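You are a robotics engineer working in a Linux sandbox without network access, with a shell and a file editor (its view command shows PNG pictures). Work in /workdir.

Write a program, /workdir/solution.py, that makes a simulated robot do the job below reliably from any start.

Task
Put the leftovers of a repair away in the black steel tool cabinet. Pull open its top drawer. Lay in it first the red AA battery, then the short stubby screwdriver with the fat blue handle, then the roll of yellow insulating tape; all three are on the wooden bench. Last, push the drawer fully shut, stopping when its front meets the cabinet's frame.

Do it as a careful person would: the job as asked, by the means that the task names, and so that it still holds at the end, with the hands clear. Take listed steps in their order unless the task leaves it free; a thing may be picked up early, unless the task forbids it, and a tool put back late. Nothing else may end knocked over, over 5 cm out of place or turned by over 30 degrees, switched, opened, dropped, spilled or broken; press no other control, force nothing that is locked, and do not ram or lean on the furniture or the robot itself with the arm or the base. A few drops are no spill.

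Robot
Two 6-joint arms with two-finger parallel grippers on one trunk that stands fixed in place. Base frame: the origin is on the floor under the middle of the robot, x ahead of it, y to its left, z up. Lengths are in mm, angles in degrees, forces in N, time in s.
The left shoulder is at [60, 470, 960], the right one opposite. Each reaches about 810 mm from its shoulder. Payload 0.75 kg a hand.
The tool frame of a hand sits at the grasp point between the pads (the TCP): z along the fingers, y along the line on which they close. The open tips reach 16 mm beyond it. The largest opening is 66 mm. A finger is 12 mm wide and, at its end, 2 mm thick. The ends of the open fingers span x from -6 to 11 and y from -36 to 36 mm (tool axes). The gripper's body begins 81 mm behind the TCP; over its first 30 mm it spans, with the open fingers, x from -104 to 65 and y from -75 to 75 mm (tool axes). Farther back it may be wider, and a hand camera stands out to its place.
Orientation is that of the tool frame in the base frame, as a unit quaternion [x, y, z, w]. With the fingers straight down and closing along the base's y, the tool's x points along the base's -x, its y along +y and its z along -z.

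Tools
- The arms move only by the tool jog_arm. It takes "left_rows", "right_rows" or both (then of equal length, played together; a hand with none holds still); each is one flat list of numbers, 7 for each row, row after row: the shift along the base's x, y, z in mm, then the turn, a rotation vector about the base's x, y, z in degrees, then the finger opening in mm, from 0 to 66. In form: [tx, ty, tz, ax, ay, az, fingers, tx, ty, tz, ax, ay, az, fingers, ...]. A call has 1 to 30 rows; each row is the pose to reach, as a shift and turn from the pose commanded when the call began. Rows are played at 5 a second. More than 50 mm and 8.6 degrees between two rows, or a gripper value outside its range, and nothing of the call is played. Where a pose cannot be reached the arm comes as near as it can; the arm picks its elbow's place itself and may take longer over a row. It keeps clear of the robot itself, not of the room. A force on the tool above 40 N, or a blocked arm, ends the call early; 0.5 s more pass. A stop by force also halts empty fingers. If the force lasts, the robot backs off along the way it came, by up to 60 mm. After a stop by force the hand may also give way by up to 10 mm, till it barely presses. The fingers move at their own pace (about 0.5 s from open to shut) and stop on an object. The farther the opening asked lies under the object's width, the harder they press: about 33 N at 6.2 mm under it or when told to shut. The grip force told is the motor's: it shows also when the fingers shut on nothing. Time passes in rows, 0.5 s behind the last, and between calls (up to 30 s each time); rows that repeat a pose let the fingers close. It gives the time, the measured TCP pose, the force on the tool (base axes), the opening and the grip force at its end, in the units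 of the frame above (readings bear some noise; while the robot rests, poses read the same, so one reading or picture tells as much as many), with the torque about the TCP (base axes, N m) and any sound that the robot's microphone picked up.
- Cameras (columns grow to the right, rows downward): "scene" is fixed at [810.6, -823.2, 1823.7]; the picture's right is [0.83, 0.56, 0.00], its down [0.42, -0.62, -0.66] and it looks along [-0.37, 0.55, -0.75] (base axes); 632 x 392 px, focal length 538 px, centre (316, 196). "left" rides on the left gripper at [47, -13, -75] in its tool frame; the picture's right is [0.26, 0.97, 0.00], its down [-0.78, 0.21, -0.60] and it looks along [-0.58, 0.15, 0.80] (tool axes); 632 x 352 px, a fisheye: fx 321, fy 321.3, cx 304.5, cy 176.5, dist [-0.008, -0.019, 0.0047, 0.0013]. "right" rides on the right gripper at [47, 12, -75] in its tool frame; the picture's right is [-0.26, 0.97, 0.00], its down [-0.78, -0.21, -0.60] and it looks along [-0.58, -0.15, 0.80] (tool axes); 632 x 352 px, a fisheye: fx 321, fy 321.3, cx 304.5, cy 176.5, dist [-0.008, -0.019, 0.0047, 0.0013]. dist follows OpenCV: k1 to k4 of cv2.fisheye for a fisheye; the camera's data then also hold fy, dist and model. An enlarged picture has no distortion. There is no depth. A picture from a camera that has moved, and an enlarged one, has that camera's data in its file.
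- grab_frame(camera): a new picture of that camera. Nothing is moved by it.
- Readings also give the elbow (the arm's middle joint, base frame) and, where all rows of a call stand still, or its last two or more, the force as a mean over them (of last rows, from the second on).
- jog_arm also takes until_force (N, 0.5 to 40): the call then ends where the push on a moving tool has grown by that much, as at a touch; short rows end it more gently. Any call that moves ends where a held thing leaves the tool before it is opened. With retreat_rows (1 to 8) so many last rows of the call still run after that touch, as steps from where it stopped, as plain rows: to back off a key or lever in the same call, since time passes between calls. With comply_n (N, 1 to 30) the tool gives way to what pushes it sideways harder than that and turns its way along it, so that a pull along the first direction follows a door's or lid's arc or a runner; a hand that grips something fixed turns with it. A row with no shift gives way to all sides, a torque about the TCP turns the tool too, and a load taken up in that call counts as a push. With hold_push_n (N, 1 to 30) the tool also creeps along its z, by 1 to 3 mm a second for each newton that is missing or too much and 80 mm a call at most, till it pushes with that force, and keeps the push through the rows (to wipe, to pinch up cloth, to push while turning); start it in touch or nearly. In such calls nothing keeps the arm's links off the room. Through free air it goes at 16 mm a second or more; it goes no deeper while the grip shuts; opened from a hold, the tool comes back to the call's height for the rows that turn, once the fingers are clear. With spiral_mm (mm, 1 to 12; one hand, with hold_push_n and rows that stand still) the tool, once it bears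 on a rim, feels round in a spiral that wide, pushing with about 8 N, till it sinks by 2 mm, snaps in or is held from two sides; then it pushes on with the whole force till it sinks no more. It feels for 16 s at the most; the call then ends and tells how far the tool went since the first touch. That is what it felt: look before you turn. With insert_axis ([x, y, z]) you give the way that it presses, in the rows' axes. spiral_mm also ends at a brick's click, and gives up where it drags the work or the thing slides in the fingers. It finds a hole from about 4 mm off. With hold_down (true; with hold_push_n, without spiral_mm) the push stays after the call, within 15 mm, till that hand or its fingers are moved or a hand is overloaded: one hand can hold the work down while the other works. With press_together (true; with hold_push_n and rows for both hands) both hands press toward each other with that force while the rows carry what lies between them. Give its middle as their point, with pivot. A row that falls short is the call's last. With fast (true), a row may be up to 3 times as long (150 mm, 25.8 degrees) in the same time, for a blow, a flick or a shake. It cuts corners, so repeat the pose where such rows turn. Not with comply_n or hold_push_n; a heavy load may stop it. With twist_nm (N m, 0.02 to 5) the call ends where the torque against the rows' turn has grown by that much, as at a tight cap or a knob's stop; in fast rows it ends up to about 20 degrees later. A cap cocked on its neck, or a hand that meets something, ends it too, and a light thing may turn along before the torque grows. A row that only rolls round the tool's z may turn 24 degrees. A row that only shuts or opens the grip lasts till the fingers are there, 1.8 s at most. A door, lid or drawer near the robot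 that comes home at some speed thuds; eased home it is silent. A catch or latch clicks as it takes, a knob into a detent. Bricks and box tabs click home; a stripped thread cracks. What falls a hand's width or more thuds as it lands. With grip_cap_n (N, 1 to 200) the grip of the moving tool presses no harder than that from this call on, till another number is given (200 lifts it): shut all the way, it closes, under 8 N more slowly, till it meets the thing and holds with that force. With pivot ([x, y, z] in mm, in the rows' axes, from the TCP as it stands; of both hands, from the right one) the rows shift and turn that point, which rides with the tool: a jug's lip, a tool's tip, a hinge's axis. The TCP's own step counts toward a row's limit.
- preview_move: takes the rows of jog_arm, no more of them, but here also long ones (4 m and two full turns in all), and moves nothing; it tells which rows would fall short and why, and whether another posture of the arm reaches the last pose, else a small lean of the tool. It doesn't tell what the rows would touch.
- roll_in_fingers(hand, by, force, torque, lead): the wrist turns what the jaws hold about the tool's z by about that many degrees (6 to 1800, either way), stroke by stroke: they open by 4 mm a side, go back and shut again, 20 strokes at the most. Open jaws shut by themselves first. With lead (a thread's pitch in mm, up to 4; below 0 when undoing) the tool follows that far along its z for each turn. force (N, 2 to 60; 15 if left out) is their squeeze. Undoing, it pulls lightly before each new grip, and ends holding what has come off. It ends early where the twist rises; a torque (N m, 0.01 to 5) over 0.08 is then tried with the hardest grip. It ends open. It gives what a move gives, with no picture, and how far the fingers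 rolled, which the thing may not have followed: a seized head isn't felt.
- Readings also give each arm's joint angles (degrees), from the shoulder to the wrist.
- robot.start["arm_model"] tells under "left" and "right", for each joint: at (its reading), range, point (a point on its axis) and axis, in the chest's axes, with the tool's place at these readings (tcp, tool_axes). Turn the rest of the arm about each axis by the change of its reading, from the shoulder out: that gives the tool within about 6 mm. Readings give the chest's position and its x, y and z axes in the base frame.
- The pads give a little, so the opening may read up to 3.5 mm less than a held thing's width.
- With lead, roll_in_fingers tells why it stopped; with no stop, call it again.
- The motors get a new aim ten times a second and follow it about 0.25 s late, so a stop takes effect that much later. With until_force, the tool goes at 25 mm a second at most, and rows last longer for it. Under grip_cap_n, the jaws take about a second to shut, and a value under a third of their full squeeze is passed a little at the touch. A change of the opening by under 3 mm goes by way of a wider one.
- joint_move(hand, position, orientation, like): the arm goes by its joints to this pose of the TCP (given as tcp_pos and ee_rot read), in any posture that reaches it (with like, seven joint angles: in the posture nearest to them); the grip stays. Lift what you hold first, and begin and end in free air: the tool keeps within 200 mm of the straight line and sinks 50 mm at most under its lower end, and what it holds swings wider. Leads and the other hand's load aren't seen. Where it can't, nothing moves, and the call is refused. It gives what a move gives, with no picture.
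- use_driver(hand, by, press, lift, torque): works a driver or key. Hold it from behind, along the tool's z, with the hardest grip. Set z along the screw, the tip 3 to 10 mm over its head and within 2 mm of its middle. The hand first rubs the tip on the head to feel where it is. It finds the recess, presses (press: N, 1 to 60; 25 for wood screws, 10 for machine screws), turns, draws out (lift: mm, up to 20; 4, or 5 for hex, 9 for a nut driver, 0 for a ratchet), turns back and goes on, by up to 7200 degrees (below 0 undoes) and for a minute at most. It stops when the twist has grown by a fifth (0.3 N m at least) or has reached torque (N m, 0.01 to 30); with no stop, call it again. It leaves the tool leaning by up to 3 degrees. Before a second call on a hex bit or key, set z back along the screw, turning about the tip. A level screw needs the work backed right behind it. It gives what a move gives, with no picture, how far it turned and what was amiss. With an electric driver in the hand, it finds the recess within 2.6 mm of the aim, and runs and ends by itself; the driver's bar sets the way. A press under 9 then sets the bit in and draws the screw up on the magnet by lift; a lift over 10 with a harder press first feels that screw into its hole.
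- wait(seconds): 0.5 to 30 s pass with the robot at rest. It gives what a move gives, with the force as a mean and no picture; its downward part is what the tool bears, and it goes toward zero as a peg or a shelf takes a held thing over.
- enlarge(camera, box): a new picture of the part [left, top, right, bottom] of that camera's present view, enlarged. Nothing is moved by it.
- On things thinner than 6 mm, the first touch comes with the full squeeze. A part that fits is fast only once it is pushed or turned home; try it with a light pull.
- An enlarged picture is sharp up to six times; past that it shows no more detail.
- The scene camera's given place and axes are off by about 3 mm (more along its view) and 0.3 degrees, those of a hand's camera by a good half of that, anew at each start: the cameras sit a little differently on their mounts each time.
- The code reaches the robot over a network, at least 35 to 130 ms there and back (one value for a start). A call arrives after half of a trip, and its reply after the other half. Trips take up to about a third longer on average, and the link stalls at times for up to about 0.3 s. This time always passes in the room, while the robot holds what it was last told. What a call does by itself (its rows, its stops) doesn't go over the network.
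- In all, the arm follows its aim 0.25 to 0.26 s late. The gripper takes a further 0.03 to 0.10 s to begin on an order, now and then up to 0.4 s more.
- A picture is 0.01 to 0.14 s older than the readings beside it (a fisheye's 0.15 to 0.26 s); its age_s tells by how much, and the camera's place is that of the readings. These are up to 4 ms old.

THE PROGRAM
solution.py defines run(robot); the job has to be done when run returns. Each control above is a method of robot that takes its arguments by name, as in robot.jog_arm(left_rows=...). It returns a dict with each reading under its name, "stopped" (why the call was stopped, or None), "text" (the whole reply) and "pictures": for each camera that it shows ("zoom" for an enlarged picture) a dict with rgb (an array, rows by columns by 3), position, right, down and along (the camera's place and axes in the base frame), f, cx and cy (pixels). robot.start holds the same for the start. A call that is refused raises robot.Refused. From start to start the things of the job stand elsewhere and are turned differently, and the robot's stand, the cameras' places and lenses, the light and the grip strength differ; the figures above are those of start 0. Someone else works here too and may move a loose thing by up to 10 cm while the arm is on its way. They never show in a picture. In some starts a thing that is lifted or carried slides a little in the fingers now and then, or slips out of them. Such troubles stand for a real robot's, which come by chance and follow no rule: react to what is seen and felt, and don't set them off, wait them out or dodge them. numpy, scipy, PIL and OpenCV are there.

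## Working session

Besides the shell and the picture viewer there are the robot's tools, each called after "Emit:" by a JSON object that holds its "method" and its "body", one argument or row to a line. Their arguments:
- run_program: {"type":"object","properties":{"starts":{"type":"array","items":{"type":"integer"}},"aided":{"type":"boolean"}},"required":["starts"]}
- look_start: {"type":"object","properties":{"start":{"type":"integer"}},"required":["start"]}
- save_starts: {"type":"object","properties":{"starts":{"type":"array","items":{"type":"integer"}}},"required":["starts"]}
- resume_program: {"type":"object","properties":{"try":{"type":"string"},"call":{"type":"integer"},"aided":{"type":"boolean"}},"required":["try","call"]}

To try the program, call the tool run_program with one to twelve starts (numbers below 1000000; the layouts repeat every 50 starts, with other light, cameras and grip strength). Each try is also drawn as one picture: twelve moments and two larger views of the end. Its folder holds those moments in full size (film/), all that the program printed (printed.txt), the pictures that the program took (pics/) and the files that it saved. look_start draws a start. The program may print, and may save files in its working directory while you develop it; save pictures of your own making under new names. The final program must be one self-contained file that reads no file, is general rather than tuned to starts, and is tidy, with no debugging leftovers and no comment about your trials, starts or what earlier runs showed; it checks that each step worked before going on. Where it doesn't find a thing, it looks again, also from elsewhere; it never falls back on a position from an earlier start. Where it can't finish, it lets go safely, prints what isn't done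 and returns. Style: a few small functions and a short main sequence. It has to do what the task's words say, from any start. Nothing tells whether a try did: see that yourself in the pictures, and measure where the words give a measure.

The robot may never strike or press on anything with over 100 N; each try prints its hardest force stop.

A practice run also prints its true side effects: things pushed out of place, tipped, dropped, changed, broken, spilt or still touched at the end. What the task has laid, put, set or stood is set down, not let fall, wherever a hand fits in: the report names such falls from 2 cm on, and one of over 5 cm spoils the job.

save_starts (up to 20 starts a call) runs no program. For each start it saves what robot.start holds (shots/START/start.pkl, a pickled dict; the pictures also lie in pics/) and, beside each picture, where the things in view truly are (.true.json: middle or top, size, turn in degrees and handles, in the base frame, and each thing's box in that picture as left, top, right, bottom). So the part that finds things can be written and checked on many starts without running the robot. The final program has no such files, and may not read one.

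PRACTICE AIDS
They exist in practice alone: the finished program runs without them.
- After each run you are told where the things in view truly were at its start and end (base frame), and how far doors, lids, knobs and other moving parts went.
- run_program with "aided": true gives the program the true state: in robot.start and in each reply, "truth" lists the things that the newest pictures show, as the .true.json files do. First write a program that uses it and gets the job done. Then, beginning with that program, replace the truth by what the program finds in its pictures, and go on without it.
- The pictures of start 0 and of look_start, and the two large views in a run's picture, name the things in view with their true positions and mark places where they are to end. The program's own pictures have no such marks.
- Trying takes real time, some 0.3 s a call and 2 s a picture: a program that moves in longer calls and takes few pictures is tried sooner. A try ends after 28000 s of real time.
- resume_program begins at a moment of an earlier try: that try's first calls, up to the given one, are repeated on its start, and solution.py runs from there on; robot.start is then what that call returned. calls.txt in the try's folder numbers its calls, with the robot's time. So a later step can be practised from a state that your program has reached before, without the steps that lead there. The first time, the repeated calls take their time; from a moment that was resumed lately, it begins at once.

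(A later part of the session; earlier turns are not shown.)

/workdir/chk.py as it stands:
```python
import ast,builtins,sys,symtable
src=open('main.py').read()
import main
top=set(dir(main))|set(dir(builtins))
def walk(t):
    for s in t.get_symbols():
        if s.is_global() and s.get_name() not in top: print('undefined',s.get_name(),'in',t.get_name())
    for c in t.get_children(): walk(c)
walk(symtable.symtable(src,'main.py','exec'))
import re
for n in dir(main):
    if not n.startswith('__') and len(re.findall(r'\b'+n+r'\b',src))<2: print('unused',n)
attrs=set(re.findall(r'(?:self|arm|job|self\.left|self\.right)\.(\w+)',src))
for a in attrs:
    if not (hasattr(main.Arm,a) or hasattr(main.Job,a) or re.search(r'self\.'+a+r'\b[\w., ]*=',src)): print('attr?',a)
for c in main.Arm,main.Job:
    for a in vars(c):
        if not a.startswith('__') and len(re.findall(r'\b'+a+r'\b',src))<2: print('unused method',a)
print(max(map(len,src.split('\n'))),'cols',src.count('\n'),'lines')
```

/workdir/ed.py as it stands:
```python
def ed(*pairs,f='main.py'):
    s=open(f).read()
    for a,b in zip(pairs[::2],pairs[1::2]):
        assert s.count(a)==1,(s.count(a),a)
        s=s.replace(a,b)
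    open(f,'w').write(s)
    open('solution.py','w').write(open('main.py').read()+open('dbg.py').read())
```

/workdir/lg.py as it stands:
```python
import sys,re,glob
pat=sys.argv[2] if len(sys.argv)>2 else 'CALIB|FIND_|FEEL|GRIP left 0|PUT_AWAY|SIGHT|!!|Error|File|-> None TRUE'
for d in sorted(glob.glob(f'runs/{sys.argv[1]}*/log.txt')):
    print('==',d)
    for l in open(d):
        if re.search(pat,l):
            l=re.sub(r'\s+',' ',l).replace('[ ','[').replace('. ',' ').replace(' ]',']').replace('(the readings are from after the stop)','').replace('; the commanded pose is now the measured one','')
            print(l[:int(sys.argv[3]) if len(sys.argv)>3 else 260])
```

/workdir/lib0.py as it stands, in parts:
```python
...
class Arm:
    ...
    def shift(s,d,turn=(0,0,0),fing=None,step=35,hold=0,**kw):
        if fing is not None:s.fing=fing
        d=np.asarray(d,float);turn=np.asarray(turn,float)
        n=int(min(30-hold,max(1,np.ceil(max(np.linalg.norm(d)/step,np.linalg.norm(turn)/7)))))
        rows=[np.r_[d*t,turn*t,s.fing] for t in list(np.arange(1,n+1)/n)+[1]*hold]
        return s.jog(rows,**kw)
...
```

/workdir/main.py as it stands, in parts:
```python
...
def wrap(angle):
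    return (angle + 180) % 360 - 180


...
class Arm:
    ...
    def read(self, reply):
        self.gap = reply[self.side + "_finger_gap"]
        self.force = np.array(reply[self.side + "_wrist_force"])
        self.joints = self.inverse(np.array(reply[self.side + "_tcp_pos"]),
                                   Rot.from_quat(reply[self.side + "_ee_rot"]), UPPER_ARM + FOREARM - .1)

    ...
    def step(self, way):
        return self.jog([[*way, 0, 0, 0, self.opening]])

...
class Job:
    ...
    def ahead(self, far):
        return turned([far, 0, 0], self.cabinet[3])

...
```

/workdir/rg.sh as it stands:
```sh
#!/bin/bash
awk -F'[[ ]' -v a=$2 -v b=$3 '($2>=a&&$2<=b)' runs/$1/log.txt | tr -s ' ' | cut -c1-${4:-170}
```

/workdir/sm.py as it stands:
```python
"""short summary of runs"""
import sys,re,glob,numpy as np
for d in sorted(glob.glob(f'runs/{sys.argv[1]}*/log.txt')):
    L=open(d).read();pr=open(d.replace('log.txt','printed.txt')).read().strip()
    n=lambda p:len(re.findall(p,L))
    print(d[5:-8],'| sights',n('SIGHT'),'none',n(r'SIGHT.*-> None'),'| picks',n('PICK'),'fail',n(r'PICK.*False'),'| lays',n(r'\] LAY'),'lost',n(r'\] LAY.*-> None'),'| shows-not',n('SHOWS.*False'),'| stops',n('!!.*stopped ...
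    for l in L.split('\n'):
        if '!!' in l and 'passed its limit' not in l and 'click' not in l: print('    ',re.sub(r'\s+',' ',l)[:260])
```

```bash
cd /workdir && python3 sm.py 024 | cut -c1-230; python3 lg.py 024_start66 'PICK|SIGHT|LOCATE|\] LAY|SHOWS' 150; python3 lg.py 024_start5[49] 'PICK|SIGHT|!!' 150; grep -h PUT_AWAY runs/024*/log.txt | tr -s ' ' | cut -d' ' -f5,8-
```

```text
024_start50 | sights 6 none 0 | picks 6 fail 0 | lays 6 lost 0 | shows-not 0 | stops 0 | heard ['click'] | gaps ['24.3', '13.4', '13.2', '35.4', '33.5', '59.4', '59.9'] 
024_start54 | sights 4 none 1 | picks 3 fail 0 | lays 3 lost 0 | shows-not 0 | stops 4 | heard ['click'] | gaps ['24.1', '13.0', '34.7', '59.1'] 
024_start59 | sights 3 none 0 | picks 3 fail 0 | lays 3 lost 0 | shows-not 0 | stops 2 | heard ['click'] | gaps ['25.9', '13.0', '33.9', '60.8'] 
024_start60 | sights 4 none 1 | picks 3 fail 0 | lays 3 lost 0 | shows-not 0 | stops 0 | heard ['click'] | gaps ['24.0', '13.0', '34.8', '60.7'] 
024_start65 | sights 3 none 0 | picks 3 fail 0 | lays 3 lost 0 | shows-not 0 | stops 0 | heard ['click'] | gaps ['25.6', '12.8', '34.6', '60.4'] 
024_start66 | sights 9 none 1 | picks 8 fail 0 | lays 7 lost 0 | shows-not 0 | stops 1 | heard ['click'] | gaps ['27.2', '13.2', '13.0', '13.2', '33.7', '33.1', '59.8', '60.4', '60.2'] 
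     [447 610s] jog l 18 [-285.9 -112.8 -3.3] -> [558.7 148. 913.1] F [-16 8 -2] gap 0.1 q [ 59 20 65 -53] !! ['stopped in row 11 (left hand): the held thing left the tool; the commanded pose is now the measured one']
024_start67 | sights 3 none 0 | picks 3 fail 0 | lays 3 lost 0 | shows-not 0 | stops 0 | heard ['click'] | gaps ['25.9', '13.5', '33.7', '59.8'] 
024_start68 | sights 3 none 0 | picks 3 fail 0 | lays 3 lost 0 | shows-not 0 | stops 0 | heard ['click'] | gaps ['25.2', '13.0', '34.4', '59.9'] 
== runs/024_start66/log.txt
[135 194s] LOCATE  battery [455.5 280.5 856] -> ([455.6 280.6 855.8 64.9],850) 
[143 206s] SIGHT  left battery [455.6 280.6 855.8 64.9] 850 -> ([462.8 274.6 853 63.5],[463.9 277 863.4 -115.6 0 25]) 
[152 216s] PICK  left battery [463.9 277 863.4 -115.6 0 25] -> None True 
[165 231s] LAY  left battery [462.8 274.6 853 63.5] [463.9 277 863.4 -115.6 0 25] -> [399.7 85.5 857 58.6] 
[171 237s] LOCATE  battery [398.6 85 850] -> ([388.7 90.7 855.8 56.6],850) 
[203 282s] SIGHT  right battery [388.7 90.7 855.8 56.6] 850 -> None 
[205 282s] LOCATE  battery [388.7 90.7 855.8] -> ([412.9 185.1 855.7 62.3],850) 
[227 314s] SIGHT  left battery [412.9 185.1 855.7 62.3] 850 -> ([419.8 179.7 853.1 421.3],[421.1 182 863.6 -118.9 0 25]) 
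[238 326s] PICK  left battery [421.1 182 863.6 -118.9 0 25] -> None True 
[251 340s] LAY  left battery [419.8 179.7 853.1 421.3] [421.1 182 863.6 -118.9 0 25] -> [399.7 85.5 857 58.6] 
[256 345s] LOCATE  battery [401 87.3 850] -> ([392.5 93.7 855.6 236.2],850) 
[265 367s] SIGHT  right battery [392.5 93.7 855.6 236.2] 850 -> ([411.4 82.8 853.5 237.8],[409.7 80.2 863.9 57 0 27.5]) 
[276 379s] PICK  right battery [409.7 80.2 863.9 57 0 27.5] -> None True 
[290 399s] LAY  right battery [411.4 82.8 853.5 237.8] [409.7 80.2 863.9 57 0 27.5] -> [445.9 -218.5 745 213.1] 
[310 432s] SHOWS_IN_DRAWER  battery <(475, 3)> -> True (475, 793, 321) 
[314 432s] LOCATE  screwdriver [547.7 175.5 850] -> ([571.1 160.8 866.9 70],850) 
[323 444s] SIGHT  left screwdriver [571.1 160.8 866.9 70] 850 -> ([580.1 155.8 865.1 70.9],[579.6 154.8 867.1 -106.2 6 27.5]) 
[335 457s] PICK  left screwdriver [579.6 154.8 867.1 -106.2 6 27.5] -> None True 
[351 476s] LAY  left screwdriver [580.1 155.8 865.1 70.9] [579.6 154.8 867.1 -106.2 6 27.5] -> [399.7 85.5 867 58.6] 
[356 480s] LOCATE  screwdriver [398.8 86.6 850] -> ([399.5 106.6 867.1 237.1],850) 
[372 510s] SIGHT  right screwdriver [399.5 106.6 867.1 237.1] 850 -> ([406.6 76.2 866.4 416.5],[407.7 77.9 866.8 57.6 0 27.5]) 
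[384 523s] PICK  right screwdriver [407.7 77.9 866.8 57.6 0 27.5] -> None True 
[398 544s] LAY  right screwdriver [406.6 76.2 866.4 416.5] [407.7 77.9 866.8 57.6 0 27.5] -> [477.9 -282.5 755 24.2] 
[418 577s] SHOWS_IN_DRAWER  screwdriver <(485, 3)> -> True (485, 790, 299) 
[422 577s] LOCATE  tape [686.4 210.6 859.9] -> ([686.3 210.8 859.9 180],850) 
[429 587s] SIGHT  left tape [686.3 210.8 859.9 180] 850 -> ([694.9 209.2 859.5 180],[692.2 210.4 867.1 -22.5 0 35]) 
[444 604s] PICK  left tape [692.2 210.4 867.1 -22.5 0 35] -> None True 
[451 612s] LOCATE  tape [568.2 144.7 850] -> ([615.3 174.6 859.7 180],850) 
[457 619s] SIGHT  left tape [615.3 174.6 859.7 180] 850 -> ([623 173.1 859.4 180],[621.3 174 867.3 -28 0 27.5]) 
[472 635s] PICK  left tape [621.3 174 867.3 -28 0 27.5] -> None True 
[485 652s] LAY  left tape [623 173.1 859.4 180] [621.3 174 867.3 -28 0 27.5] -> [399.7 85.5 859.5 58.6] 
[490 656s] LOCATE  tape [397.9 90.5 850] -> ([392.2 91.2 860.2 -0.4],850) 
[506 684s] SIGHT  right tape [392.2 91.2 860.2 -0.4] 850 -> ([405 74.1 861.6 180.5],[404.2 72.8 869.5 57.7 0 25]) 
[523 702s] PICK  right tape [404.2 72.8 869.5 57.7 0 25] -> None True 
[536 723s] LAY  right tape [405 74.1 861.6 180.5] [404.2 72.8 869.5 57.7 0 25] -> [436.9 -346.5 747.5 198.1] 
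[556 754s] SHOWS_IN_DRAWER  tape <(6, 3)> -> True (6, 1911, 1888) 
== runs/024_start54/log.txt
[136 220s] SIGHT  left battery [467.4 239.9 856.2 191.7] 850 -> ([475.1 238.4 857.5 551.4],[471.5 237.7 867.9 10.9 0 30]) 
[148 232s] PICK  left battery [471.5 237.7 867.9 10.9 0 30] -> None True 
[190 302s] jog l 2 [-0.7 -1.9 19.2] -> [589.9 183.8 915.2] F [-28 22 -4] gap 65.9 q [35 -27 85 98] !! ['stopped in row 2 (left hand): the force on the
[195 305s] SIGHT  left screwdriver [613.4 218.3 866.7 64.1] 850 -> ([614.7 215.5 870 66.8],[614.8 216.5 872.8 58 -9 25]) 
[208 317s] PICK  left screwdriver [614.8 216.5 872.8 58 -9 25] -> None True 
[210 329s] jog l 22 [-240 -298.2 -1.8] -> [611.1 201.4 919.6] F [-24 16 -5] gap 34.7 q [36 -24 81 90] !! ['stopped in row 3 (left hand): the force on 
[211 331s] jog l 22 [-234.6 -283.7 10.8] -> [599.8 181.4 905.6] F [-11 8 -2] gap 34.7 q [39 -24 79 85] !! ['stopped in row 5 (left hand): the force on
[212 333s] jog l 21 [-223.3 -263.7 24.8] -> [577.8 133.4 906.1] F [-12 11 -4] gap 34.7 q [40 -20 76 72] !! ['stopped in row 6 (left hand): the force o
[266 399s] SIGHT  left tape [740 348.7 860.3 180] 850 -> None 
[283 416s] SIGHT  left tape [740.1 348.7 860.3 180] 850 -> ([736.7 346.2 865.3 0.4],[733.5 346.7 872.7 -10.4 0 37.5]) 
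[300 434s] PICK  left tape [733.5 346.7 872.7 -10.4 0 37.5] -> None True 
[371 544s] jog r 1 [1.5 -0 0] -> [609.7 -169.6 770.8] F [-13 -9 10] gap 13.8 q [91 -155 54 77] !! ['heard: click'] 
== runs/024_start59/log.txt
[82 107s] jog r 14 [30.4 0.6 16.1] -> [620.1 -171.4 771.4] F [-6 -2 0] gap 65.9 q [89 -155 50 77] !! ['stopped in row 6 (right hand): the force on the
[83 109s] jog r 14 [29.1 -1.7 9.8] -> [620 -171.1 771.2] F [-6 -2 0] gap 66.0 q [89 -156 50 78] !! ['stopped in row 5 (right hand): the force on the t
[184 266s] SIGHT  left battery [464.7 310.1 856.3 231] 850 -> ([470.7 305.1 855.3 407.8],[468.2 302.4 865.6 48 0 30]) 
[195 278s] PICK  left battery [468.2 302.4 865.6 48 0 30] -> None True 
[238 349s] SIGHT  left screwdriver [532.9 179.5 867 -2.9] 850 -> ([535.6 175.2 868.4 1.7],[539.1 175 867.7 -4.1 0 45]) 
[253 364s] PICK  left screwdriver [539.1 175 867.7 -4.1 0 45] -> None True 
[299 429s] SIGHT  left tape [678.2 152.2 860.2 179.6] 850 -> ([681.4 148.6 860.2 180.2],[678 150.3 867.3 -27.2 0 42.5]) 
[315 446s] PICK  left tape [678 150.3 867.3 -27.2 0 42.5] -> None True 
[383 558s] jog r 1 [1.5 0 0] -> [615.8 -173.7 786.1] F [-12 -5 8] gap 14.1 q [92 -156 51 77] !! ['heard: click'] 
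battery TRUE [453.0, -224.0, 745.0] 34.0 tilt 53
screwdriver TRUE [384.0, -227.0, 753.0] 33.0 tilt 0
tape TRUE [441.0, -308.0, 747.0] 12.0 tilt 0
battery TRUE [452.0, -68.0, 745.0] -55.0 tilt 39
screwdriver TRUE [380.0, -80.0, 753.0] -51.0 tilt 0
tape TRUE [532.0, -22.0, 747.0] 147.0 tilt 0
battery TRUE [483.0, -31.0, 745.0] -19.0 tilt 39
screwdriver TRUE [491.0, -99.0, 753.0] -49.0 tilt 0
tape TRUE [410.0, -133.0, 747.0] -171.0 tilt 0
battery TRUE [439.0, -18.0, 745.0] -51.0 tilt 102
screwdriver TRUE [380.0, -37.0, 753.0] -55.0 tilt 0
tape TRUE [523.0, 4.0, 747.0] -123.0 tilt 0
battery TRUE [492.0, 41.0, 745.0] -45.0 tilt 13
screwdriver TRUE [552.0, 54.0, 753.0] 147.0 tilt 0
tape TRUE [383.0, -58.0, 747.0] 176.0 tilt 0
battery TRUE [430.0, -201.0, 745.0] -143.0 tilt 131
screwdriver TRUE [469.0, -266.0, 753.0] 29.0 tilt 0
tape TRUE [430.0, -330.0, 747.0] -141.0 tilt 0
battery TRUE [427.0, -63.0, 745.0] -54.0 tilt 39
screwdriver TRUE [378.0, -93.0, 753.0] -61.0 tilt 0
tape TRUE [514.0, -22.0, 747.0] 151.0 tilt 0
battery TRUE [512.0, 35.0, 745.0] 135.0 tilt 64
screwdriver TRUE [463.0, -56.0, 753.0] 132.0 tilt 0
tape TRUE [385.0, -60.0, 747.0] 129.0 tilt 0
```

```bash
cd /workdir && ./rg.sh 024_start59 40 92 130 | grep -v "jog r 1 "; ./rg.sh 024_start54 254 283 150 | grep -E 'FIT|DETECT|SETTLE|LOCATE'; python3 lg.py 024_start60 'SIGHT|DETECT.*None|LOCATE' 150; grep -h -E "FIND_PULL|GRIP right 0 -> None 2" runs/024*/log.txt | tr -s ' ' | cut -c1-100; ls runs/024_start59/pics | grep right
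```

```text
[40 60s] jog l 30 [ 1.6 489.2 87.8] -> [ 390.3 547.3 1032.7] F [15 3 2] gap 66.3 q [101 1 81 -24]
[41 61s] jog l 4 [-47. 39.3 -3.9] -> [ 341.5 588.1 1029.8] F [12 4 2] gap 66.3 q [108 1 82 -26]
[42 68s] jog r 30 [ 167.6 331.8 -105.7] -> [ 505.1 -261.4 932.9] F [-4 -4 4] gap 65.9 q [119 -99 43 37]
[43 70s] jog r 8 [ 48. 88.7 -21.6] -> [ 551.6 -169.6 906.7] F [-10 -6 6] gap 65.9 q [ 111 -147 48 70]
[44 72s] jog r 6 [ -2.3 -1.9 -127. ] -> [ 547.2 -176.6 780.2] F [-6 -6 9] gap 65.9 q [ 106 -153 62 80]
[45 73s] jog r 2 [ 9.6 9.8 27.6] -> [ 553.5 -171.1 787.8] F [-3 -4 -9] gap 65.9 q [ 104 -152 62 80]
[45 73s] SETTLE right [ 552.7 -170.2 790. 105.1 -82. 0. ] -> None off [ 0.8 -0.9 -2.2 0.5 -0.3 -0.7]
[46 74s] jog r 3 [ 13.5 -4.4 -15.2] -> [ 570.8 -167.5 793.4] F [-9 -6 8] gap 65.9 q [ 101 -154 59 79]
[48 75s] FIND_PULL . [ 647.9 -257.4 0. 0.1] 90.21 -> 793.00 
[49 77s] jog r 5 [-15.7 2.5 35.8] -> [ 555.7 -166.1 811.9] F [ 9 7 -13] gap 13.7 q [ 105 -151 59 78]
[50 78s] jog r 4 [ 9.3 -8.9 -37.2] -> [ 565.9 -171.6 792.1] F [-10 -5 8] gap 13.7 q [ 103 -153 59 78]
[51 80s] jog r 5 [20.5 0.5 -2.9] -> [ 585.4 -171.9 788.2] F [-10 -6 8] gap 13.7 q [ 98 -154 56 78]
[79 103s] FEEL right [80. 0.2 0. ] -> True at [ 625.6 -172.1 786.2 103.9 -81.3 1. ] F [-27.8 -15.2 13.1]
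[81 106s] jog r 3 [0. 0. 0.] -> [ 619.9 -171.4 771.9] F [-6 0 -2] gap 64.9 q [ 89 -156 50 77]
[81 106s] GRIP right 66 -> None 64.9 at [ 619.9 -171.4 771.9]
[82 107s] jog r 14 [30.4 0.6 16.1] -> [ 620.1 -171.4 771.4] F [-6 -2 0] gap 65.9 q [ 89 -155 50 77] !! ['stopped in row 6 (right h
[83 109s] jog r 14 [29.1 -1.7 9.8] -> [ 620. -171.1 771.2] F [-6 -2 0] gap 66.0 q [ 89 -156 50 78] !! ['stopped in row 5 (right ha
[84 110s] jog r 3 [0. 0. 0.] -> [ 619.9 -170.9 771.1] F [-2 -2 3] gap 0.0 q [ 89 -156 50 78]
[84 110s] GRIP right 0 -> None 0.0 at [ 619.9 -170.9 771.1]
[85 112s] jog r 3 [0. 0. 0.] -> [ 619.9 -170.8 770.7] F [-2 -2 1] gap 14.1 q [ 89 -156 50 78]
[85 112s] GRIP right 14 -> None 14.1 at [ 619.9 -170.8 770.7]
[86 115s] jog r 12 [-64.9 4. 12. ] -> [ 556.5 -169.1 774.3] F [ 9 5 -11] gap 14.1 q [ 102 -153 63 80]
[87 116s] jog r 2 [-4.4 -1.6 35.6] -> [ 551.9 -171. 809.4] F [ 8 5 -14] gap 66.0 q [ 106 -152 60 79]
[87 116s] SETTLE right [ 552.7 -170.2 810. 105.1 -82. 0. ] -> None off [-0.8 -0.8 -0.6 -1.2 0.2 1.1]
[88 118s] jog r 3 [ 14. -4.7 -22.9] -> [ 565.1 -172.7 804.9] F [-10 -6 8] gap 66.0 q [ 104 -153 58 78]
[90 119s] FIND_PULL . [ 647.9 -257.4 0. 0.1] 85.03 -> 794.00 
[91 120s] jog r 3 [-9.4 8.2 29. ] -> [ 557.6 -169.1 813.4] F [ 10 8 -12] gap 13.6 q [ 105 -152 59 78]
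[92 122s] jog r 4 [ 8.3 -7.2 -37.7] -> [ 564.6 -171.9 797.1] F [-11 -7 8] gap 13.6 q [ 103 -153 59 79]
[254 384s] FIT . tape <(657, 3)> 859.50 0 -> (0.43,[736.6 346. 865.3 0. ]) 
[254 384s] DETECT . tape 850 . 180.02 -> [736.6 346. 865.3 0. ] TRUE [738.0, 349.0, 859.0] -177.0 tilt 0
[257 390s] SETTLE left [676.1 357.1 927.7 -10.4 0. 37.5] -> None off [-0.7 -0.8 2.2 0. 0.1 0.5]
[260 392s] FIT . tape <(653, 3)> 859.50 0 -> (0.43,[736.6 346.2 865.2 180. ]) 
[260 392s] DETECT . tape 850 . 0.03 -> [736.6 346.2 865.2 180. ] TRUE [738.0, 349.0, 859.0] -177.0 tilt 0
[263 398s] SETTLE left [676. 357.3 927.6 -10.4 0. 37.5] -> None off [-0.1 1.2 -0.9 -0.1 0.1 0.2]
[266 399s] FIT . tape <(640, 3)> 859.50 0 -> (0.43,[736.6 346.1 865.4 0.3]) 
[266 399s] DETECT . tape 850 . 180.02 -> [736.6 346.1 865.4 0.3] TRUE [738.0, 349.0, 859.0] -177.0 tilt 0
[268 399s] FIT . tape <(288, 3)> 859.50 0 -> (0.34,[740.1 348.7 860.3 180. ]) 
[268 399s] DETECT . tape 850 . -> [740.1 348.7 860.3 180. ] TRUE [738.0, 349.0, 859.0] -177.0 tilt 0
[268 399s] LOCATE . tape [740. 348.7 860.3] -> ([740.1 348.7 860.3 180. ],850) 
[272 406s] SETTLE left [679.4 359.5 922.7 -10.1 0. 37.5] -> None off [ 0.6 -0.1 -0.1 0.1 0.1 0.2]
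[275 407s] FIT . tape <(658, 3)> 859.50 0 -> (0.44,[736.8 345.8 865.4 0.4]) 
[275 407s] DETECT . tape 850 . 180.02 -> [736.8 345.8 865.4 0.4] TRUE [738.0, 349.0, 859.0] -177.0 tilt 0
[280 415s] SETTLE left [676.3 356.9 927.9 -10.4 0. 37.5] -> None off [-0.6 1.6 -2. 0.3 0.1 -0.5]
[283 416s] FIT . tape <(641, 3)> 859.50 0 -> (0.42,[736.7 346.2 865.3 0.4]) 
[283 416s] DETECT . tape 850 . 0.39 -> [736.7 346.2 865.3 0.4] TRUE [738.0, 349.0, 859.0] -177.0 tilt 0
== runs/024_start60/log.txt
[114 164s] LOCATE  battery [524.6 288 856.3] -> ([524.5 288 856.3 269.7],850) 
[121 184s] DETECT  battery 850  269.69 -> None TRUE [570.0, 345.0, 857.0] 13.0 tilt 109 
[121 184s] SIGHT  left battery [524.5 288 856.3 269.7] 850 -> None 
[123 184s] DETECT  battery 850  -> None TRUE [570.0, 345.0, 857.0] 13.0 tilt 109 
[123 184s] DETECT  battery 738  -> None TRUE [570.0, 345.0, 857.0] 13.0 tilt 109 
[127 189s] LOCATE  battery [524.5 288 856.3] -> ([581.5 347.6 856.2 12.8],850) 
[135 210s] SIGHT  left battery [581.5 347.6 856.2 12.8] 850 -> ([595.6 350.4 851.8 14.2],[593 349.9 862.2 11.8 0 25]) 
[186 274s] LOCATE  screwdriver [586.5 250.4 867.1] -> ([586.5 250.2 867.1 45.7],850) 
[193 293s] SIGHT  left screwdriver [586.5 250.2 867.1 45.7] 850 -> ([596.1 250.7 865.2 46.2],[597.5 252.1 865.6 44.8 0 25]) 
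[243 355s] LOCATE  tape [741.6 297.7 860.2] -> ([741.4 297.7 860.2 180.1],850) 
[250 368s] SIGHT  left tape [741.4 297.7 860.2 180.1] 850 -> ([750.4 299.5 858 179.9],[747 300.4 865.2 -14.2 0 40]) 
[49 78s] FIND_PULL . [ 541.3 -316.1 0. 0. ] 146.52 -> 779.50 
[83 110s] GRIP right 0 -> None 24.3 at [ 544. -169.8 783.5]
[48 71s] FIND_PULL . [ 650.2 -216.8 0. -0.2] 47.28 -> 776.00 
[75 97s] GRIP right 0 -> None 24.1 at [ 644.7 -169.9 780.8]
[48 75s] FIND_PULL . [ 647.9 -257.4 0. 0.1] 90.21 -> 793.00 
[90 119s] FIND_PULL . [ 647.9 -257.4 0. 0.1] 85.03 -> 794.00 
[124 152s] GRIP right 0 -> None 25.9 at [ 649.7 -169.7 793.2]
[47 68s] FIND_PULL . [ 652.1 -159.5 0. -0.2] -11.25 -> 778.00 
[74 96s] GRIP right 0 -> None 24.0 at [ 645.5 -171.3 782. ]
[48 69s] FIND_PULL . [ 591.2 -165.4 0. -0.1] -4.15 -> 782.50 
[80 98s] GRIP right 0 -> None 25.6 at [ 592.3 -169.6 786.1]
[50 81s] FIND_PULL . [ 547.7 -314.5 0. 0. ] 144.12 -> 790.00 
[96 125s] GRIP right 0 -> None 27.2 at [ 566.9 -170.3 787.4]
[49 72s] FIND_PULL . [ 636.7 -229.5 0. 0.1] 61.02 -> 795.00 
[92 111s] GRIP right 0 -> None 25.9 at [ 652.5 -169.2 792.2]
[49 72s] FIND_PULL . [ 649.1 -171.9 0. 0. ] 1.74 -> 788.50 
[82 105s] GRIP right 0 -> None 25.2 at [ 652.2 -172.6 789.4]
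000_right.json
000_right.png
059_right.json
059_right.png
108_right.json
108_right.png
```

```bash
cd /workdir && ./rg.sh 024_start59 72 81 130; ./rg.sh 024_start59 116 126 130;  python3 - <<'EOF'
import re,glob
for f in sorted(glob.glob('runs/019*/log.txt')+glob.glob('runs/02[0124]*/log.txt')):
    L=re.sub(r'\[ +','[',re.sub(r' +',' ',open(f).read()))
    for m in re.finditer(r'FIND_PULL.*?-> ([\d.]+).*?FEEL right.*?True at \[(\S+) \S+ (\S+) .*?F \[(\S+) .*?GRIP right 66 -> None \S+ at \[(\S+) \S+ ([\d.]+) ?\].*?GRIP right 0 -> None (\S+) at \[(\S+) \S+ ([\d.]+) ?\]',L,re.S):
        z,fx,fz,F,ox,oz,g,gx,gz=map(float,m.groups())
        print(f[5:-8],f'felt dz {fz-z:5.1f} F {F:5.0f} | opened dx {ox-fx:5.1f} dz {oz-z:5.1f} | gripped dx {gx-fx:5.1f} dz {gz-z:5.1f} gap {g}')
EOF
```

```text
[72 97s] jog r 1 [1.5 0. 0. ] -> [ 617.3 -172.7 787.8] F [-12 -6 9] gap 13.7 q [ 91 -156 52 78]
[73 98s] jog r 1 [1.5 0. 0. ] -> [ 618.6 -172.2 788. ] F [-12 -8 9] gap 13.7 q [ 91 -156 52 78]
[74 99s] jog r 1 [1.5 0. 0. ] -> [ 620.1 -172.4 788.3] F [-11 -7 9] gap 13.7 q [ 91 -156 51 77]
[75 100s] jog r 1 [1.5 0. 0. ] -> [ 621.5 -172.9 787.7] F [-12 -6 8] gap 13.7 q [ 90 -156 51 77]
[76 101s] jog r 1 [1.5 0. 0. ] -> [ 622.7 -171.5 786.9] F [-13 -7 8] gap 13.7 q [ 90 -156 51 77]
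[77 101s] jog r 1 [1.5 0. 0. ] -> [ 624.8 -172.2 786.9] F [-13 -7 9] gap 13.7 q [ 89 -156 51 77]
[78 102s] jog r 1 [1.5 0. 0. ] -> [ 625.3 -172.1 786.6] F [-20 -11 10] gap 14.2 q [ 89 -156 50 77]
[79 103s] jog r 1 [1.5 0. 0. ] -> [ 625.6 -172.1 786.2] F [-28 -15 13] gap 13.8 q [ 89 -156 50 77]
[79 103s] FEEL right [80. 0.2 0. ] -> True at [ 625.6 -172.1 786.2 103.9 -81.3 1. ] F [-27.8 -15.2 13.1]
[80 104s] jog r 1 [-4. -0. 0.] -> [ 625.5 -172.1 786.3] F [-11 -3 5] gap 13.7 q [ 89 -156 51 77]
[81 106s] jog r 3 [0. 0. 0.] -> [ 619.9 -171.4 771.9] F [-6 0 -2] gap 64.9 q [ 89 -156 50 77]
[81 106s] GRIP right 66 -> None 64.9 at [ 619.9 -171.4 771.9]
[116 142s] jog r 1 [1.5 0. 0. ] -> [ 621.2 -168.9 792.4] F [-12 -8 9] gap 13.6 q [ 90 -156 51 78]
[117 143s] jog r 1 [1.5 0. 0. ] -> [ 623.3 -169.1 792.2] F [-12 -7 8] gap 13.6 q [ 90 -156 51 78]
[118 144s] jog r 1 [1.5 0. 0. ] -> [ 624.7 -168.6 792.5] F [-13 -6 7] gap 13.6 q [ 89 -156 51 77]
[119 145s] jog r 1 [1.5 0. 0. ] -> [ 625.3 -168.7 792.3] F [-17 -8 10] gap 13.7 q [ 89 -156 51 77]
[120 146s] jog r 1 [1.5 0. 0. ] -> [ 625.6 -168.6 791.9] F [-28 -15 14] gap 14.3 q [ 89 -156 51 77]
[120 146s] FEEL right [80. 0.2 0. ] -> True at [ 625.6 -168.6 791.9 102. -81.9 3.1] F [-27.5 -14.9 14.1]
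[121 146s] jog r 1 [-4. -0. 0.] -> [ 625.6 -168.6 792. ] F [-13 -6 8] gap 14.2 q [ 89 -156 51 77]
[122 148s] jog r 3 [0. 0. 0.] -> [ 622.9 -170.4 781.8] F [-4 -3 1] gap 65.8 q [ 89 -156 50 77]
[122 148s] GRIP right 66 -> None 65.8 at [ 622.9 -170.4 781.8]
[123 151s] jog r 11 [27.2 -0.5 7. ] -> [ 650.9 -169.4 798.9] F [-13 -7 8] gap 65.8 q [ 83 -157 47 76]
[124 152s] jog r 3 [0. 0. 0.] -> [ 649.7 -169.7 793.2] F [-14 -7 3] gap 25.9 q [ 83 -157 47 76]
[124 152s] GRIP right 0 -> None 25.9 at [ 649.7 -169.7 793.2]
[125 154s] jog r 7 [-20.4 6.1 27.1] -> [ 628.9 -169.7 793.3] F [ 18 9 -21] gap 25.8 q [ 88 -156 50 77]
[126 156s] jog r 8 [-74.2 -0.1 -1.5] -> [ 553. -170.1 793. ] F [ 15 10 -25] gap 25.5 q [ 105 -152 61 79]
019_start1 felt dz  -1.8 F   -19 | opened dx  -1.6 dz  -4.3 | gripped dx  25.3 dz  -2.5 gap 27.2
019_start11 felt dz  -2.1 F   -30 | opened dx  -2.8 dz -11.8 | gripped dx  25.0 dz  -1.2 gap 26.2
019_start13 felt dz  -2.4 F   -22 | opened dx  -1.2 dz  -6.9 | gripped dx  25.0 dz   3.8 gap 24.2
019_start3 felt dz  -1.5 F   -27 | opened dx  -2.9 dz -10.8 | gripped dx  24.8 dz   0.6 gap 26.5
020_start12 felt dz  -2.0 F   -21 | opened dx  -1.6 dz  -6.6 | gripped dx  24.5 dz  -0.2 gap 25.8
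020_start14 felt dz  -1.5 F   -21 | opened dx  -0.8 dz  -5.8 | gripped dx  25.2 dz   0.8 gap 25.4
020_start6 felt dz  -1.4 F   -24 | opened dx  -1.8 dz  -7.5 | gripped dx  24.9 dz   0.8 gap 25.5
020_start7 felt dz  -0.7 F   -26 | opened dx  -1.4 dz  -2.9 | gripped dx  26.5 dz   4.1 gap 23.9
020_start8 felt dz  -0.6 F   -21 | opened dx  -1.3 dz  -2.8 | gripped dx  26.0 dz   4.1 gap 24.6
020_start9 felt dz  -2.6 F   -22 | opened dx  -1.4 dz  -3.9 | gripped dx  25.2 dz  -0.5 gap 25.9
021_start10 felt dz  -1.6 F    -5 | opened dx  -1.4 dz  -2.8 | gripped dx  23.2 dz   2.3 gap 24.3
021_start15 felt dz  -1.4 F   -23 | opened dx  -2.0 dz  -5.6 | gripped dx  26.4 dz   3.2 gap 25.5
021_start17 felt dz  -3.9 F   -24 | opened dx  -3.2 dz -11.2 | gripped dx  25.9 dz   1.1 gap 25.7
021_start4 felt dz  -2.7 F   -29 | opened dx  -1.4 dz  -5.6 | gripped dx  27.0 dz   4.9 gap 23.8
022_start15 felt dz  -1.6 F   -26 | opened dx  -1.8 dz  -7.9 | gripped dx  26.3 dz   3.2 gap 25.5
022_start16 felt dz  -3.0 F   -19 | opened dx  -0.6 dz  -3.5 | gripped dx  24.3 dz  -2.1 gap 26.5
022_start18 felt dz  -4.2 F   -28 | opened dx  -1.9 dz  -7.0 | gripped dx  25.0 dz  -0.6 gap 25.2
022_start4 felt dz  -2.2 F   -27 | opened dx  -1.3 dz  -5.0 | gripped dx  26.7 dz   4.8 gap 24.0
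022_start64 felt dz  -1.6 F   -23 | opened dx  -0.8 dz  -8.6 | gripped dx  25.5 dz  -1.0 gap 25.5
024_start50 felt dz  -0.7 F   -20 | opened dx  -0.9 dz  -2.3 | gripped dx  26.2 dz   4.0 gap 24.3
024_start54 felt dz  -2.0 F   -22 | opened dx  -1.7 dz  -4.3 | gripped dx  26.3 dz   4.8 gap 24.1
024_start59 felt dz  -6.8 F   -28 | opened dx  -5.7 dz -21.1 | gripped dx  -5.7 dz -21.9 gap 0.0
024_start59 felt dz  -2.1 F   -28 | opened dx  -2.7 dz -12.2 | gripped dx  24.1 dz  -0.8 gap 25.9
024_start60 felt dz  -0.8 F   -24 | opened dx  -2.0 dz  -3.3 | gripped dx  25.9 dz   4.0 gap 24.0
024_start65 felt dz  -0.3 F   -25 | opened dx  -1.9 dz  -7.5 | gripped dx  26.6 dz   3.6 gap 25.6
024_start66 felt dz  -3.5 F   -22 | opened dx  -0.9 dz  -6.2 | gripped dx  24.4 dz  -2.6 gap 27.2
024_start67 felt dz  -1.8 F   -30 | opened dx  -1.3 dz  -6.9 | gripped dx  24.1 dz  -2.8 gap 25.9
024_start68 felt dz  -1.1 F   -28 | opened dx  -1.5 dz  -2.5 | gripped dx  26.5 dz   0.9 gap 25.2
```

```bash
cd /workdir && python3 - <<'EOF'
from ed import ed
ed(
'''def heading(v):''','''def askew(angle):
    """The angle between two lines whose headings differ by so much."""
    return wrap(2 * angle) / 2


def heading(v):''',
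'wrap(2 * (v[3] - known_heading)) / 2','askew(v[3] - known_heading)',
'''        askew = abs(wrap(2 * (angles[:, 0] - place[3]))) / 2 * (len(item.spine) > 1)
''','''        twist = askew(angles[:, 0] - place[3]) * (len(item.spine) > 1)
''','askew**2 / 10','twist**2 / 10',
'''            shift, place = seen - place, seen
            if np.linalg.norm(shift) < 25:
                return place, grasp + [*shift[:3], 0, 0, 0]
''','''            (*shift, turn), place = seen - place, seen
            if np.linalg.norm([*shift, askew(turn)]) < 25:
                return place, grasp + [*shift, 0, 0, 0]
''',
'arm.step(self.ahead(-4))','arm.step(self.ahead(-8) + [0, 0, 3])')
EOF
python3 chk.py
```

```text
unused run
118 cols 988 lines
```

Emit:
{"method": "run_program", "body": {
  "starts": [109,51,52,53,55,57,63,69],
  "aided": true
}}

```text
start 109: the program ran to its end; ended at 510 s after 353 calls; force stops 0; side effects: none; picture: runs/025_start109/film.png
truly, at the start (base frame, mm): top drawer cabinet drawer middle [837.0, -265.0, 751.0], slid to 0.0 (shut 0.0, open 435.0); aa battery middle [463.0, 293.0, 857.0], turned 47.0 degrees; stubby screwdriver middle [564.0, 171.0, 866.0], turned 2.0 degrees; insulating tape middle [682.0, 142.0, 859.0], turned -145.0 degrees
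truly, at the end (base frame, mm): top drawer cabinet drawer middle [837.0, -265.0, 751.0], slid to -0.0 (shut 0.0, open 435.0); stubby screwdriver middle [930.0, -72.0, 754.0], turned -35.0 degrees; insulating tape middle [785.0, -138.0, 747.0], turned 170.0 degrees
truly, parts that move: top drawer cabinet drawer slides from 0 (shut) to 435 (open) mm: 0 at the start, 0 to 402.2 on the way, -0 at the end; solder sucker plunger slides from 0 (shut) to 36 (open) mm: -0 at the start, -0 to -0 on the way, -0 at the end; solder sucker release button slides from 0 (shut) to 2 (open) mm: -0 at the start, -0 to -0 on the way, -0 at the end; forceps arm turns from 0 (shut) to 32 (open) degrees: 0 at the start, 0 to 0 on the way, 0 at the end; tweezers leg turns from 0 (shut) to 4 (open) degrees: -0 at the start, -0 to -0 on the way, -0 at the end; second drawer cabinet drawer slides from 0 (shut) to 435 (open) mm: 0 at the start, 0 to 0 on the way, 0 at the end; third drawer cabinet drawer slides from 0 (shut) to 435 (open) mm: 0 at the start, 0 to 0 on the way, 0 at the end; fourth drawer cabinet drawer slides from 0 (shut) to 435 (open) mm: 0 at the start, 0 to 0 on the way, 0 at the end

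start 51: the program ran to its end; ended at 514 s after 360 calls; force stops 0; side effects: none; picture: runs/025_start51/film.png
truly, at the start (base frame, mm): top drawer cabinet drawer middle [737.0, -215.0, 751.0], slid to 0.0 (shut 0.0, open 435.0); aa battery middle [457.0, 260.0, 857.0], turned 2.0 degrees; stubby screwdriver middle [545.0, 188.0, 866.0], turned -80.0 degrees; insulating tape middle [651.0, 246.0, 859.0], turned -131.0 degrees
truly, at the end (base frame, mm): top drawer cabinet drawer middle [737.0, -215.0, 751.0], slid to -0.0 (shut 0.0, open 435.0); stubby screwdriver middle [698.0, -103.0, 754.0], turned -57.0 degrees; insulating tape middle [825.0, -14.0, 747.0], turned -155.0 degrees; tweezers middle [691.0, 532.0, 853.0], turned -90.0 degrees; tweezers leg middle [696.0, 530.0, 853.0], turned to -0.0 degrees (shut 0.0, open 4.0); pry tool middle [716.0, 545.0, 852.0], turned -94.0 degrees; yellow front shell middle [684.0, -420.0, 846.0], turned -90.0 degrees
truly, parts that move: top drawer cabinet drawer slides from 0 (shut) to 435 (open) mm: 0 at the start, 0 to 313.4 on the way, -0 at the end; tweezers leg turns from 0 (shut) to 4 (open) degrees: -0 at the start, -0 to -0 on the way, -0 at the end; solder sucker plunger slides from 0 (shut) to 36 (open) mm: -0 at the start, -0 to -0 on the way, -0 at the end; forceps arm turns from 0 (shut) to 32 (open) degrees: 0 at the start, 0 to 0 on the way, 0 at the end; tilt lock knob turns from 0 (shut) to 180 (open) degrees: 0 at the start, 0 to 0 on the way, 0 at the end; holder cradle turns from 0 (shut) to 40 (open) degrees: -0 at the start, -0 to -0 on the way, -0 at the end; second drawer cabinet drawer slides from 0 (shut) to 435 (open) mm: 0 at the start, 0 to 0 on the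 way, 0 at the end; third drawer cabinet drawer slides from 0 (shut) to 435 (open) mm: 0 at the start, 0 to 0 on the way, 0 at the end

start 52: the program ran to its end; ended at 452 s after 282 calls; force stops 0; side effects: none; picture: runs/025_start52/film.png
truly, at the start (base frame, mm): top drawer cabinet drawer middle [837.0, -215.0, 751.0], slid to 0.0 (shut 0.0, open 435.0); aa battery middle [607.0, 331.0, 857.0], turned 141.0 degrees; stubby screwdriver middle [718.0, 277.0, 866.0], turned -122.0 degrees; insulating tape middle [726.0, 169.0, 859.0], turned -58.0 degrees
truly, at the end (base frame, mm): top drawer cabinet drawer middle [432.0, -215.0, 751.0], slid to 404.6 (shut 0.0, open 435.0); aa battery middle [439.0, -75.0, 745.0], turned 125.0 degrees; top drawer cabinet drawer inside top [522.0, -215.0, 738.0], turned -90.0 degrees; stubby screwdriver middle [718.0, 277.0, 866.0], turned -122.0 degrees; insulating tape middle [726.0, 169.0, 859.0], turned -58.0 degrees; pry tool middle [402.0, -470.0, 740.0], turned -3.0 degrees; pry tool middle [402.0, -435.0, 740.0], turned 2.0 degrees
truly, parts that move: top drawer cabinet drawer slides from 0 (shut) to 435 (open) mm: 0 at the start, 0 to 404.6 on the way, 404.6 at the end; solder sucker plunger slides from 0 (shut) to 36 (open) mm: -0 at the start, -0 to -0 on the way, -0 at the end; tweezers leg turns from 0 (shut) to 4 (open) degrees: -0 at the start, -0 to -0 on the way, -0 at the end; forceps arm turns from 0 (shut) to 32 (open) degrees: 0 at the start, 0 to 0 on the way, 0 at the end; tilt lock knob turns from 0 (shut) to 180 (open) degrees: 0 at the start, 0 to 0 on the way, 0 at the end; holder cradle turns from 0 (shut) to 40 (open) degrees: -0 at the start, -0 to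 -0 on the way, -0 at the end; second drawer cabinet drawer slides from 0 (shut) to 435 (open) mm: 0 at the start, 0 to 0 on the way, 0 at the end; third drawer cabinet drawer slides from 0 (shut) to 435 (open) mm: 0 at the start, 0 to 0 on the way, 0 at the end
Stopped: the screwdriver could not be carried. Not done: lay the screwdriver in the drawer; lay the tape in the drawer; shut the drawer.

start 53: the program ran to its end; ended at 523 s after 345 calls; force stops 0; side effects: none; picture: runs/025_start53/film.png
truly, at the start (base frame, mm): top drawer cabinet drawer middle [787.0, -265.0, 751.0], slid to 0.0 (shut 0.0, open 435.0); aa battery middle [473.0, 288.0, 857.0], turned -172.0 degrees; stubby screwdriver middle [531.0, 209.0, 866.0], turned 165.0 degrees; insulating tape middle [533.0, 125.0, 859.0], turned -105.0 degrees
truly, at the end (base frame, mm): top drawer cabinet drawer middle [787.0, -265.0, 751.0], slid to -0.0 (shut 0.0, open 435.0); stubby screwdriver middle [866.0, -50.0, 754.0], turned 130.0 degrees; insulating tape middle [740.0, -149.0, 747.0], turned -134.0 degrees; tweezers middle [741.0, 482.0, 853.0], turned -90.0 degrees; tweezers leg middle [746.0, 480.0, 853.0], turned to -0.0 degrees (shut 0.0, open 4.0)
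truly, parts that move: top drawer cabinet drawer slides from 0 (shut) to 435 (open) mm: 0 at the start, 0 to 360 on the way, -0 at the end; solder sucker plunger slides from 0 (shut) to 36 (open) mm: -0 at the start, -0 to -0 on the way, -0 at the end; forceps arm turns from 0 (shut) to 32 (open) degrees: 0 at the start, 0 to 0 on the way, 0 at the end; tweezers leg turns from 0 (shut) to 4 (open) degrees: -0 at the start, -0 to -0 on the way, -0 at the end; tilt lock knob turns from 0 (shut) to 180 (open) degrees: 0 at the start, 0 to 0 on the way, 0 at the end; short jaw clamp screw turns from 0 (shut) to 63 (open) degrees: 1.5 at the start, 1.5 to 1.5 on the way, 1.5 at the end; short holder jaw slides from 0 (shut) to 1 (open) mm: 0 at the start, 0 to 0 on the way, 0 at the end; holder cradle turns from 0 (shut) to 40 (open) degrees: -0 at the start, -0 to -0 on the way, -0 at the end

start 55: the program ran to its end; ended at 555 s after 367 calls; force stops 0; side effects: none; picture: runs/025_start55/film.png
truly, at the start (base frame, mm): top drawer cabinet drawer middle [787.0, -215.0, 751.0], slid to 0.0 (shut 0.0, open 435.0); aa battery middle [402.0, 295.0, 857.0], turned -133.0 degrees; stubby screwdriver middle [480.0, 287.0, 866.0], turned -59.0 degrees; insulating tape middle [652.0, 254.0, 859.0], turned -45.0 degrees
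truly, at the end (base frame, mm): top drawer cabinet drawer middle [787.0, -215.0, 751.0], slid to -0.0 (shut 0.0, open 435.0); stubby screwdriver middle [744.0, -111.0, 754.0], turned -61.0 degrees; insulating tape middle [868.0, -3.0, 747.0], turned -70.0 degrees; tweezers middle [741.0, 532.0, 853.0], turned -90.0 degrees
truly, parts that move: top drawer cabinet drawer slides from 0 (shut) to 435 (open) mm: 0 at the start, 0 to 363.6 on the way, -0 at the end; solder sucker plunger slides from 0 (shut) to 36 (open) mm: -0 at the start, -0 to -0 on the way, -0 at the end; solder sucker release button slides from 0 (shut) to 2 (open) mm: -0 at the start, -0 to -0 on the way, -0 at the end; forceps arm turns from 0 (shut) to 32 (open) degrees: 0 at the start, 0 to 0 on the way, 0 at the end; tweezers leg turns from 0 (shut) to 4 (open) degrees: -0 at the start, -0 to -0 on the way, -0 at the end; tilt lock knob turns from 0 (shut) to 180 (open) degrees: 0 at the start, 0 to 0 on the way, 0 at the end; chip puller arm turns from 0 (shut) to 15 (open) degrees: -0 at the start, -0 to -0 on the way, -0 at the end; short jaw clamp screw turns from 0 (shut) to 63 (open) degrees: 1.5 at the start, 1.5 to 1.5 on the way, 1.5 at the end

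start 57: the program ran to its end; ended at 502 s after 330 calls; force stops 0; side effects: none; picture: runs/025_start57/film.png
truly, at the start (base frame, mm): top drawer cabinet drawer middle [787.0, -165.0, 751.0], slid to 0.0 (shut 0.0, open 435.0); aa battery middle [436.0, 396.0, 857.0], turned 95.0 degrees; stubby screwdriver middle [470.0, 260.0, 866.0], turned -28.0 degrees; insulating tape middle [629.0, 390.0, 859.0], turned -64.0 degrees
truly, at the end (base frame, mm): top drawer cabinet drawer middle [787.0, -165.0, 751.0], slid to -0.0 (shut 0.0, open 435.0); stubby screwdriver middle [888.0, 14.0, 754.0], turned -45.0 degrees; insulating tape middle [743.0, -68.0, 747.0], turned -110.0 degrees; tweezers middle [741.0, 582.0, 853.0], turned -90.0 degrees; tweezers leg middle [746.0, 580.0, 853.0], turned to -0.0 degrees (shut 0.0, open 4.0)
truly, parts that move: top drawer cabinet drawer slides from 0 (shut) to 435 (open) mm: 0 at the start, 0 to 357.8 on the way, -0 at the end; tweezers leg turns from 0 (shut) to 4 (open) degrees: -0 at the start, -0 to -0 on the way, -0 at the end; solder sucker plunger slides from 0 (shut) to 36 (open) mm: -0 at the start, -0 to -0 on the way, -0 at the end; solder sucker release button slides from 0 (shut) to 2 (open) mm: -0 at the start, -0 to -0 on the way, -0 at the end; forceps arm turns from 0 (shut) to 32 (open) degrees: 0 at the start, 0 to 0 on the way, 0 at the end; tilt lock knob turns from 0 (shut) to 180 (open) degrees: 0 at the start, 0 to 0 on the way, 0 at the end; short jaw clamp screw turns from 0 (shut) to 63 (open) degrees: 1.5 at the start, 1.5 to 1.5 on the way, 1.5 at the end; holder cradle turns from 0 (shut) to 40 (open) degrees: -0 at the start, -0 to -0 on the way, -0 at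 the end

start 63: the program ran to its end; ended at 491 s after 335 calls; force stops 1, the hardest at 40 N; side effects: none; picture: runs/025_start63/film.png
truly, at the start (base frame, mm): top drawer cabinet drawer middle [837.0, -265.0, 751.0], slid to 0.0 (shut 0.0, open 435.0); aa battery middle [485.0, 348.0, 857.0], turned 119.0 degrees; stubby screwdriver middle [600.0, 236.0, 866.0], turned 39.0 degrees; insulating tape middle [673.0, 129.0, 859.0], turned -102.0 degrees
truly, at the end (base frame, mm): top drawer cabinet drawer middle [837.0, -265.0, 751.0], slid to -0.0 (shut 0.0, open 435.0); aa battery middle [755.0, -142.0, 745.0], turned 103.0 degrees; stubby screwdriver middle [933.0, -65.0, 754.0], turned -30.0 degrees; insulating tape middle [827.0, -140.0, 747.0], turned -131.0 degrees
truly, parts that move: top drawer cabinet drawer slides from 0 (shut) to 435 (open) mm: 0 at the start, 0 to 390.6 on the way, -0 at the end; solder sucker plunger slides from 0 (shut) to 36 (open) mm: -0 at the start, -0 to -0 on the way, -0 at the end; solder sucker release button slides from 0 (shut) to 2 (open) mm: -0 at the start, -0 to -0 on the way, -0 at the end; tweezers leg turns from 0 (shut) to 4 (open) degrees: -0 at the start, -0 to -0 on the way, -0 at the end; forceps arm turns from 0 (shut) to 32 (open) degrees: 0 at the start, 0 to 0 on the way, 0 at the end; holder cradle turns from 0 (shut) to 40 (open) degrees: -0 at the start, -0 to -0 on the way, -0 at the end; second drawer cabinet drawer slides from 0 (shut) to 435 (open) mm: 0 at the start, 0 to 0 on the way, 0 at the end; third drawer cabinet drawer slides from 0 (shut) to 435 (open) mm: 0 at the start, 0 to 0 on the way, 0 at the end

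start 69: the program ran to its end; ended at 519 s after 345 calls; force stops 2, the hardest at 40 N; side effects: none; picture: runs/025_start69/film.png
truly, at the start (base frame, mm): top drawer cabinet drawer middle [887.0, -265.0, 751.0], slid to 0.0 (shut 0.0, open 435.0); aa battery middle [592.0, 108.0, 857.0], turned 42.0 degrees; stubby screwdriver middle [595.0, 231.0, 866.0], turned -106.0 degrees; insulating tape middle [708.0, 258.0, 859.0], turned 152.0 degrees
truly, at the end (base frame, mm): top drawer cabinet drawer middle [887.0, -265.0, 751.0], slid to -0.0 (shut 0.0, open 435.0); stubby screwdriver middle [981.0, -55.0, 754.0], turned -34.0 degrees; insulating tape middle [893.0, -115.0, 747.0], turned 115.0 degrees
truly, parts that move: top drawer cabinet drawer slides from 0 (shut) to 435 (open) mm: 0 at the start, 0 to 408.6 on the way, -0 at the end; solder sucker plunger slides from 0 (shut) to 36 (open) mm: -0 at the start, -0 to -0 on the way, -0 at the end; tweezers leg turns from 0 (shut) to 4 (open) degrees: -0 at the start, -0 to -0 on the way, -0 at the end; second drawer cabinet drawer slides from 0 (shut) to 435 (open) mm: 0 at the start, 0 to 0 on the way, 0 at the end; third drawer cabinet drawer slides from 0 (shut) to 435 (open) mm: 0 at the start, 0 to 0 on the way, 0 at the end; solder sucker release button slides from 0 (shut) to 2 (open) mm: -0 at the start, -0 to -0 on the way, -0 at the end; fourth drawer cabinet drawer slides from 0 (shut) to 435 (open) mm: 0 at the start, 0 to 0 on the way, 0 at the end; forceps arm turns from 0 (shut) to 32 (open) degrees: 0 at the start, 0 to 0 on the way, 0 at the end
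```

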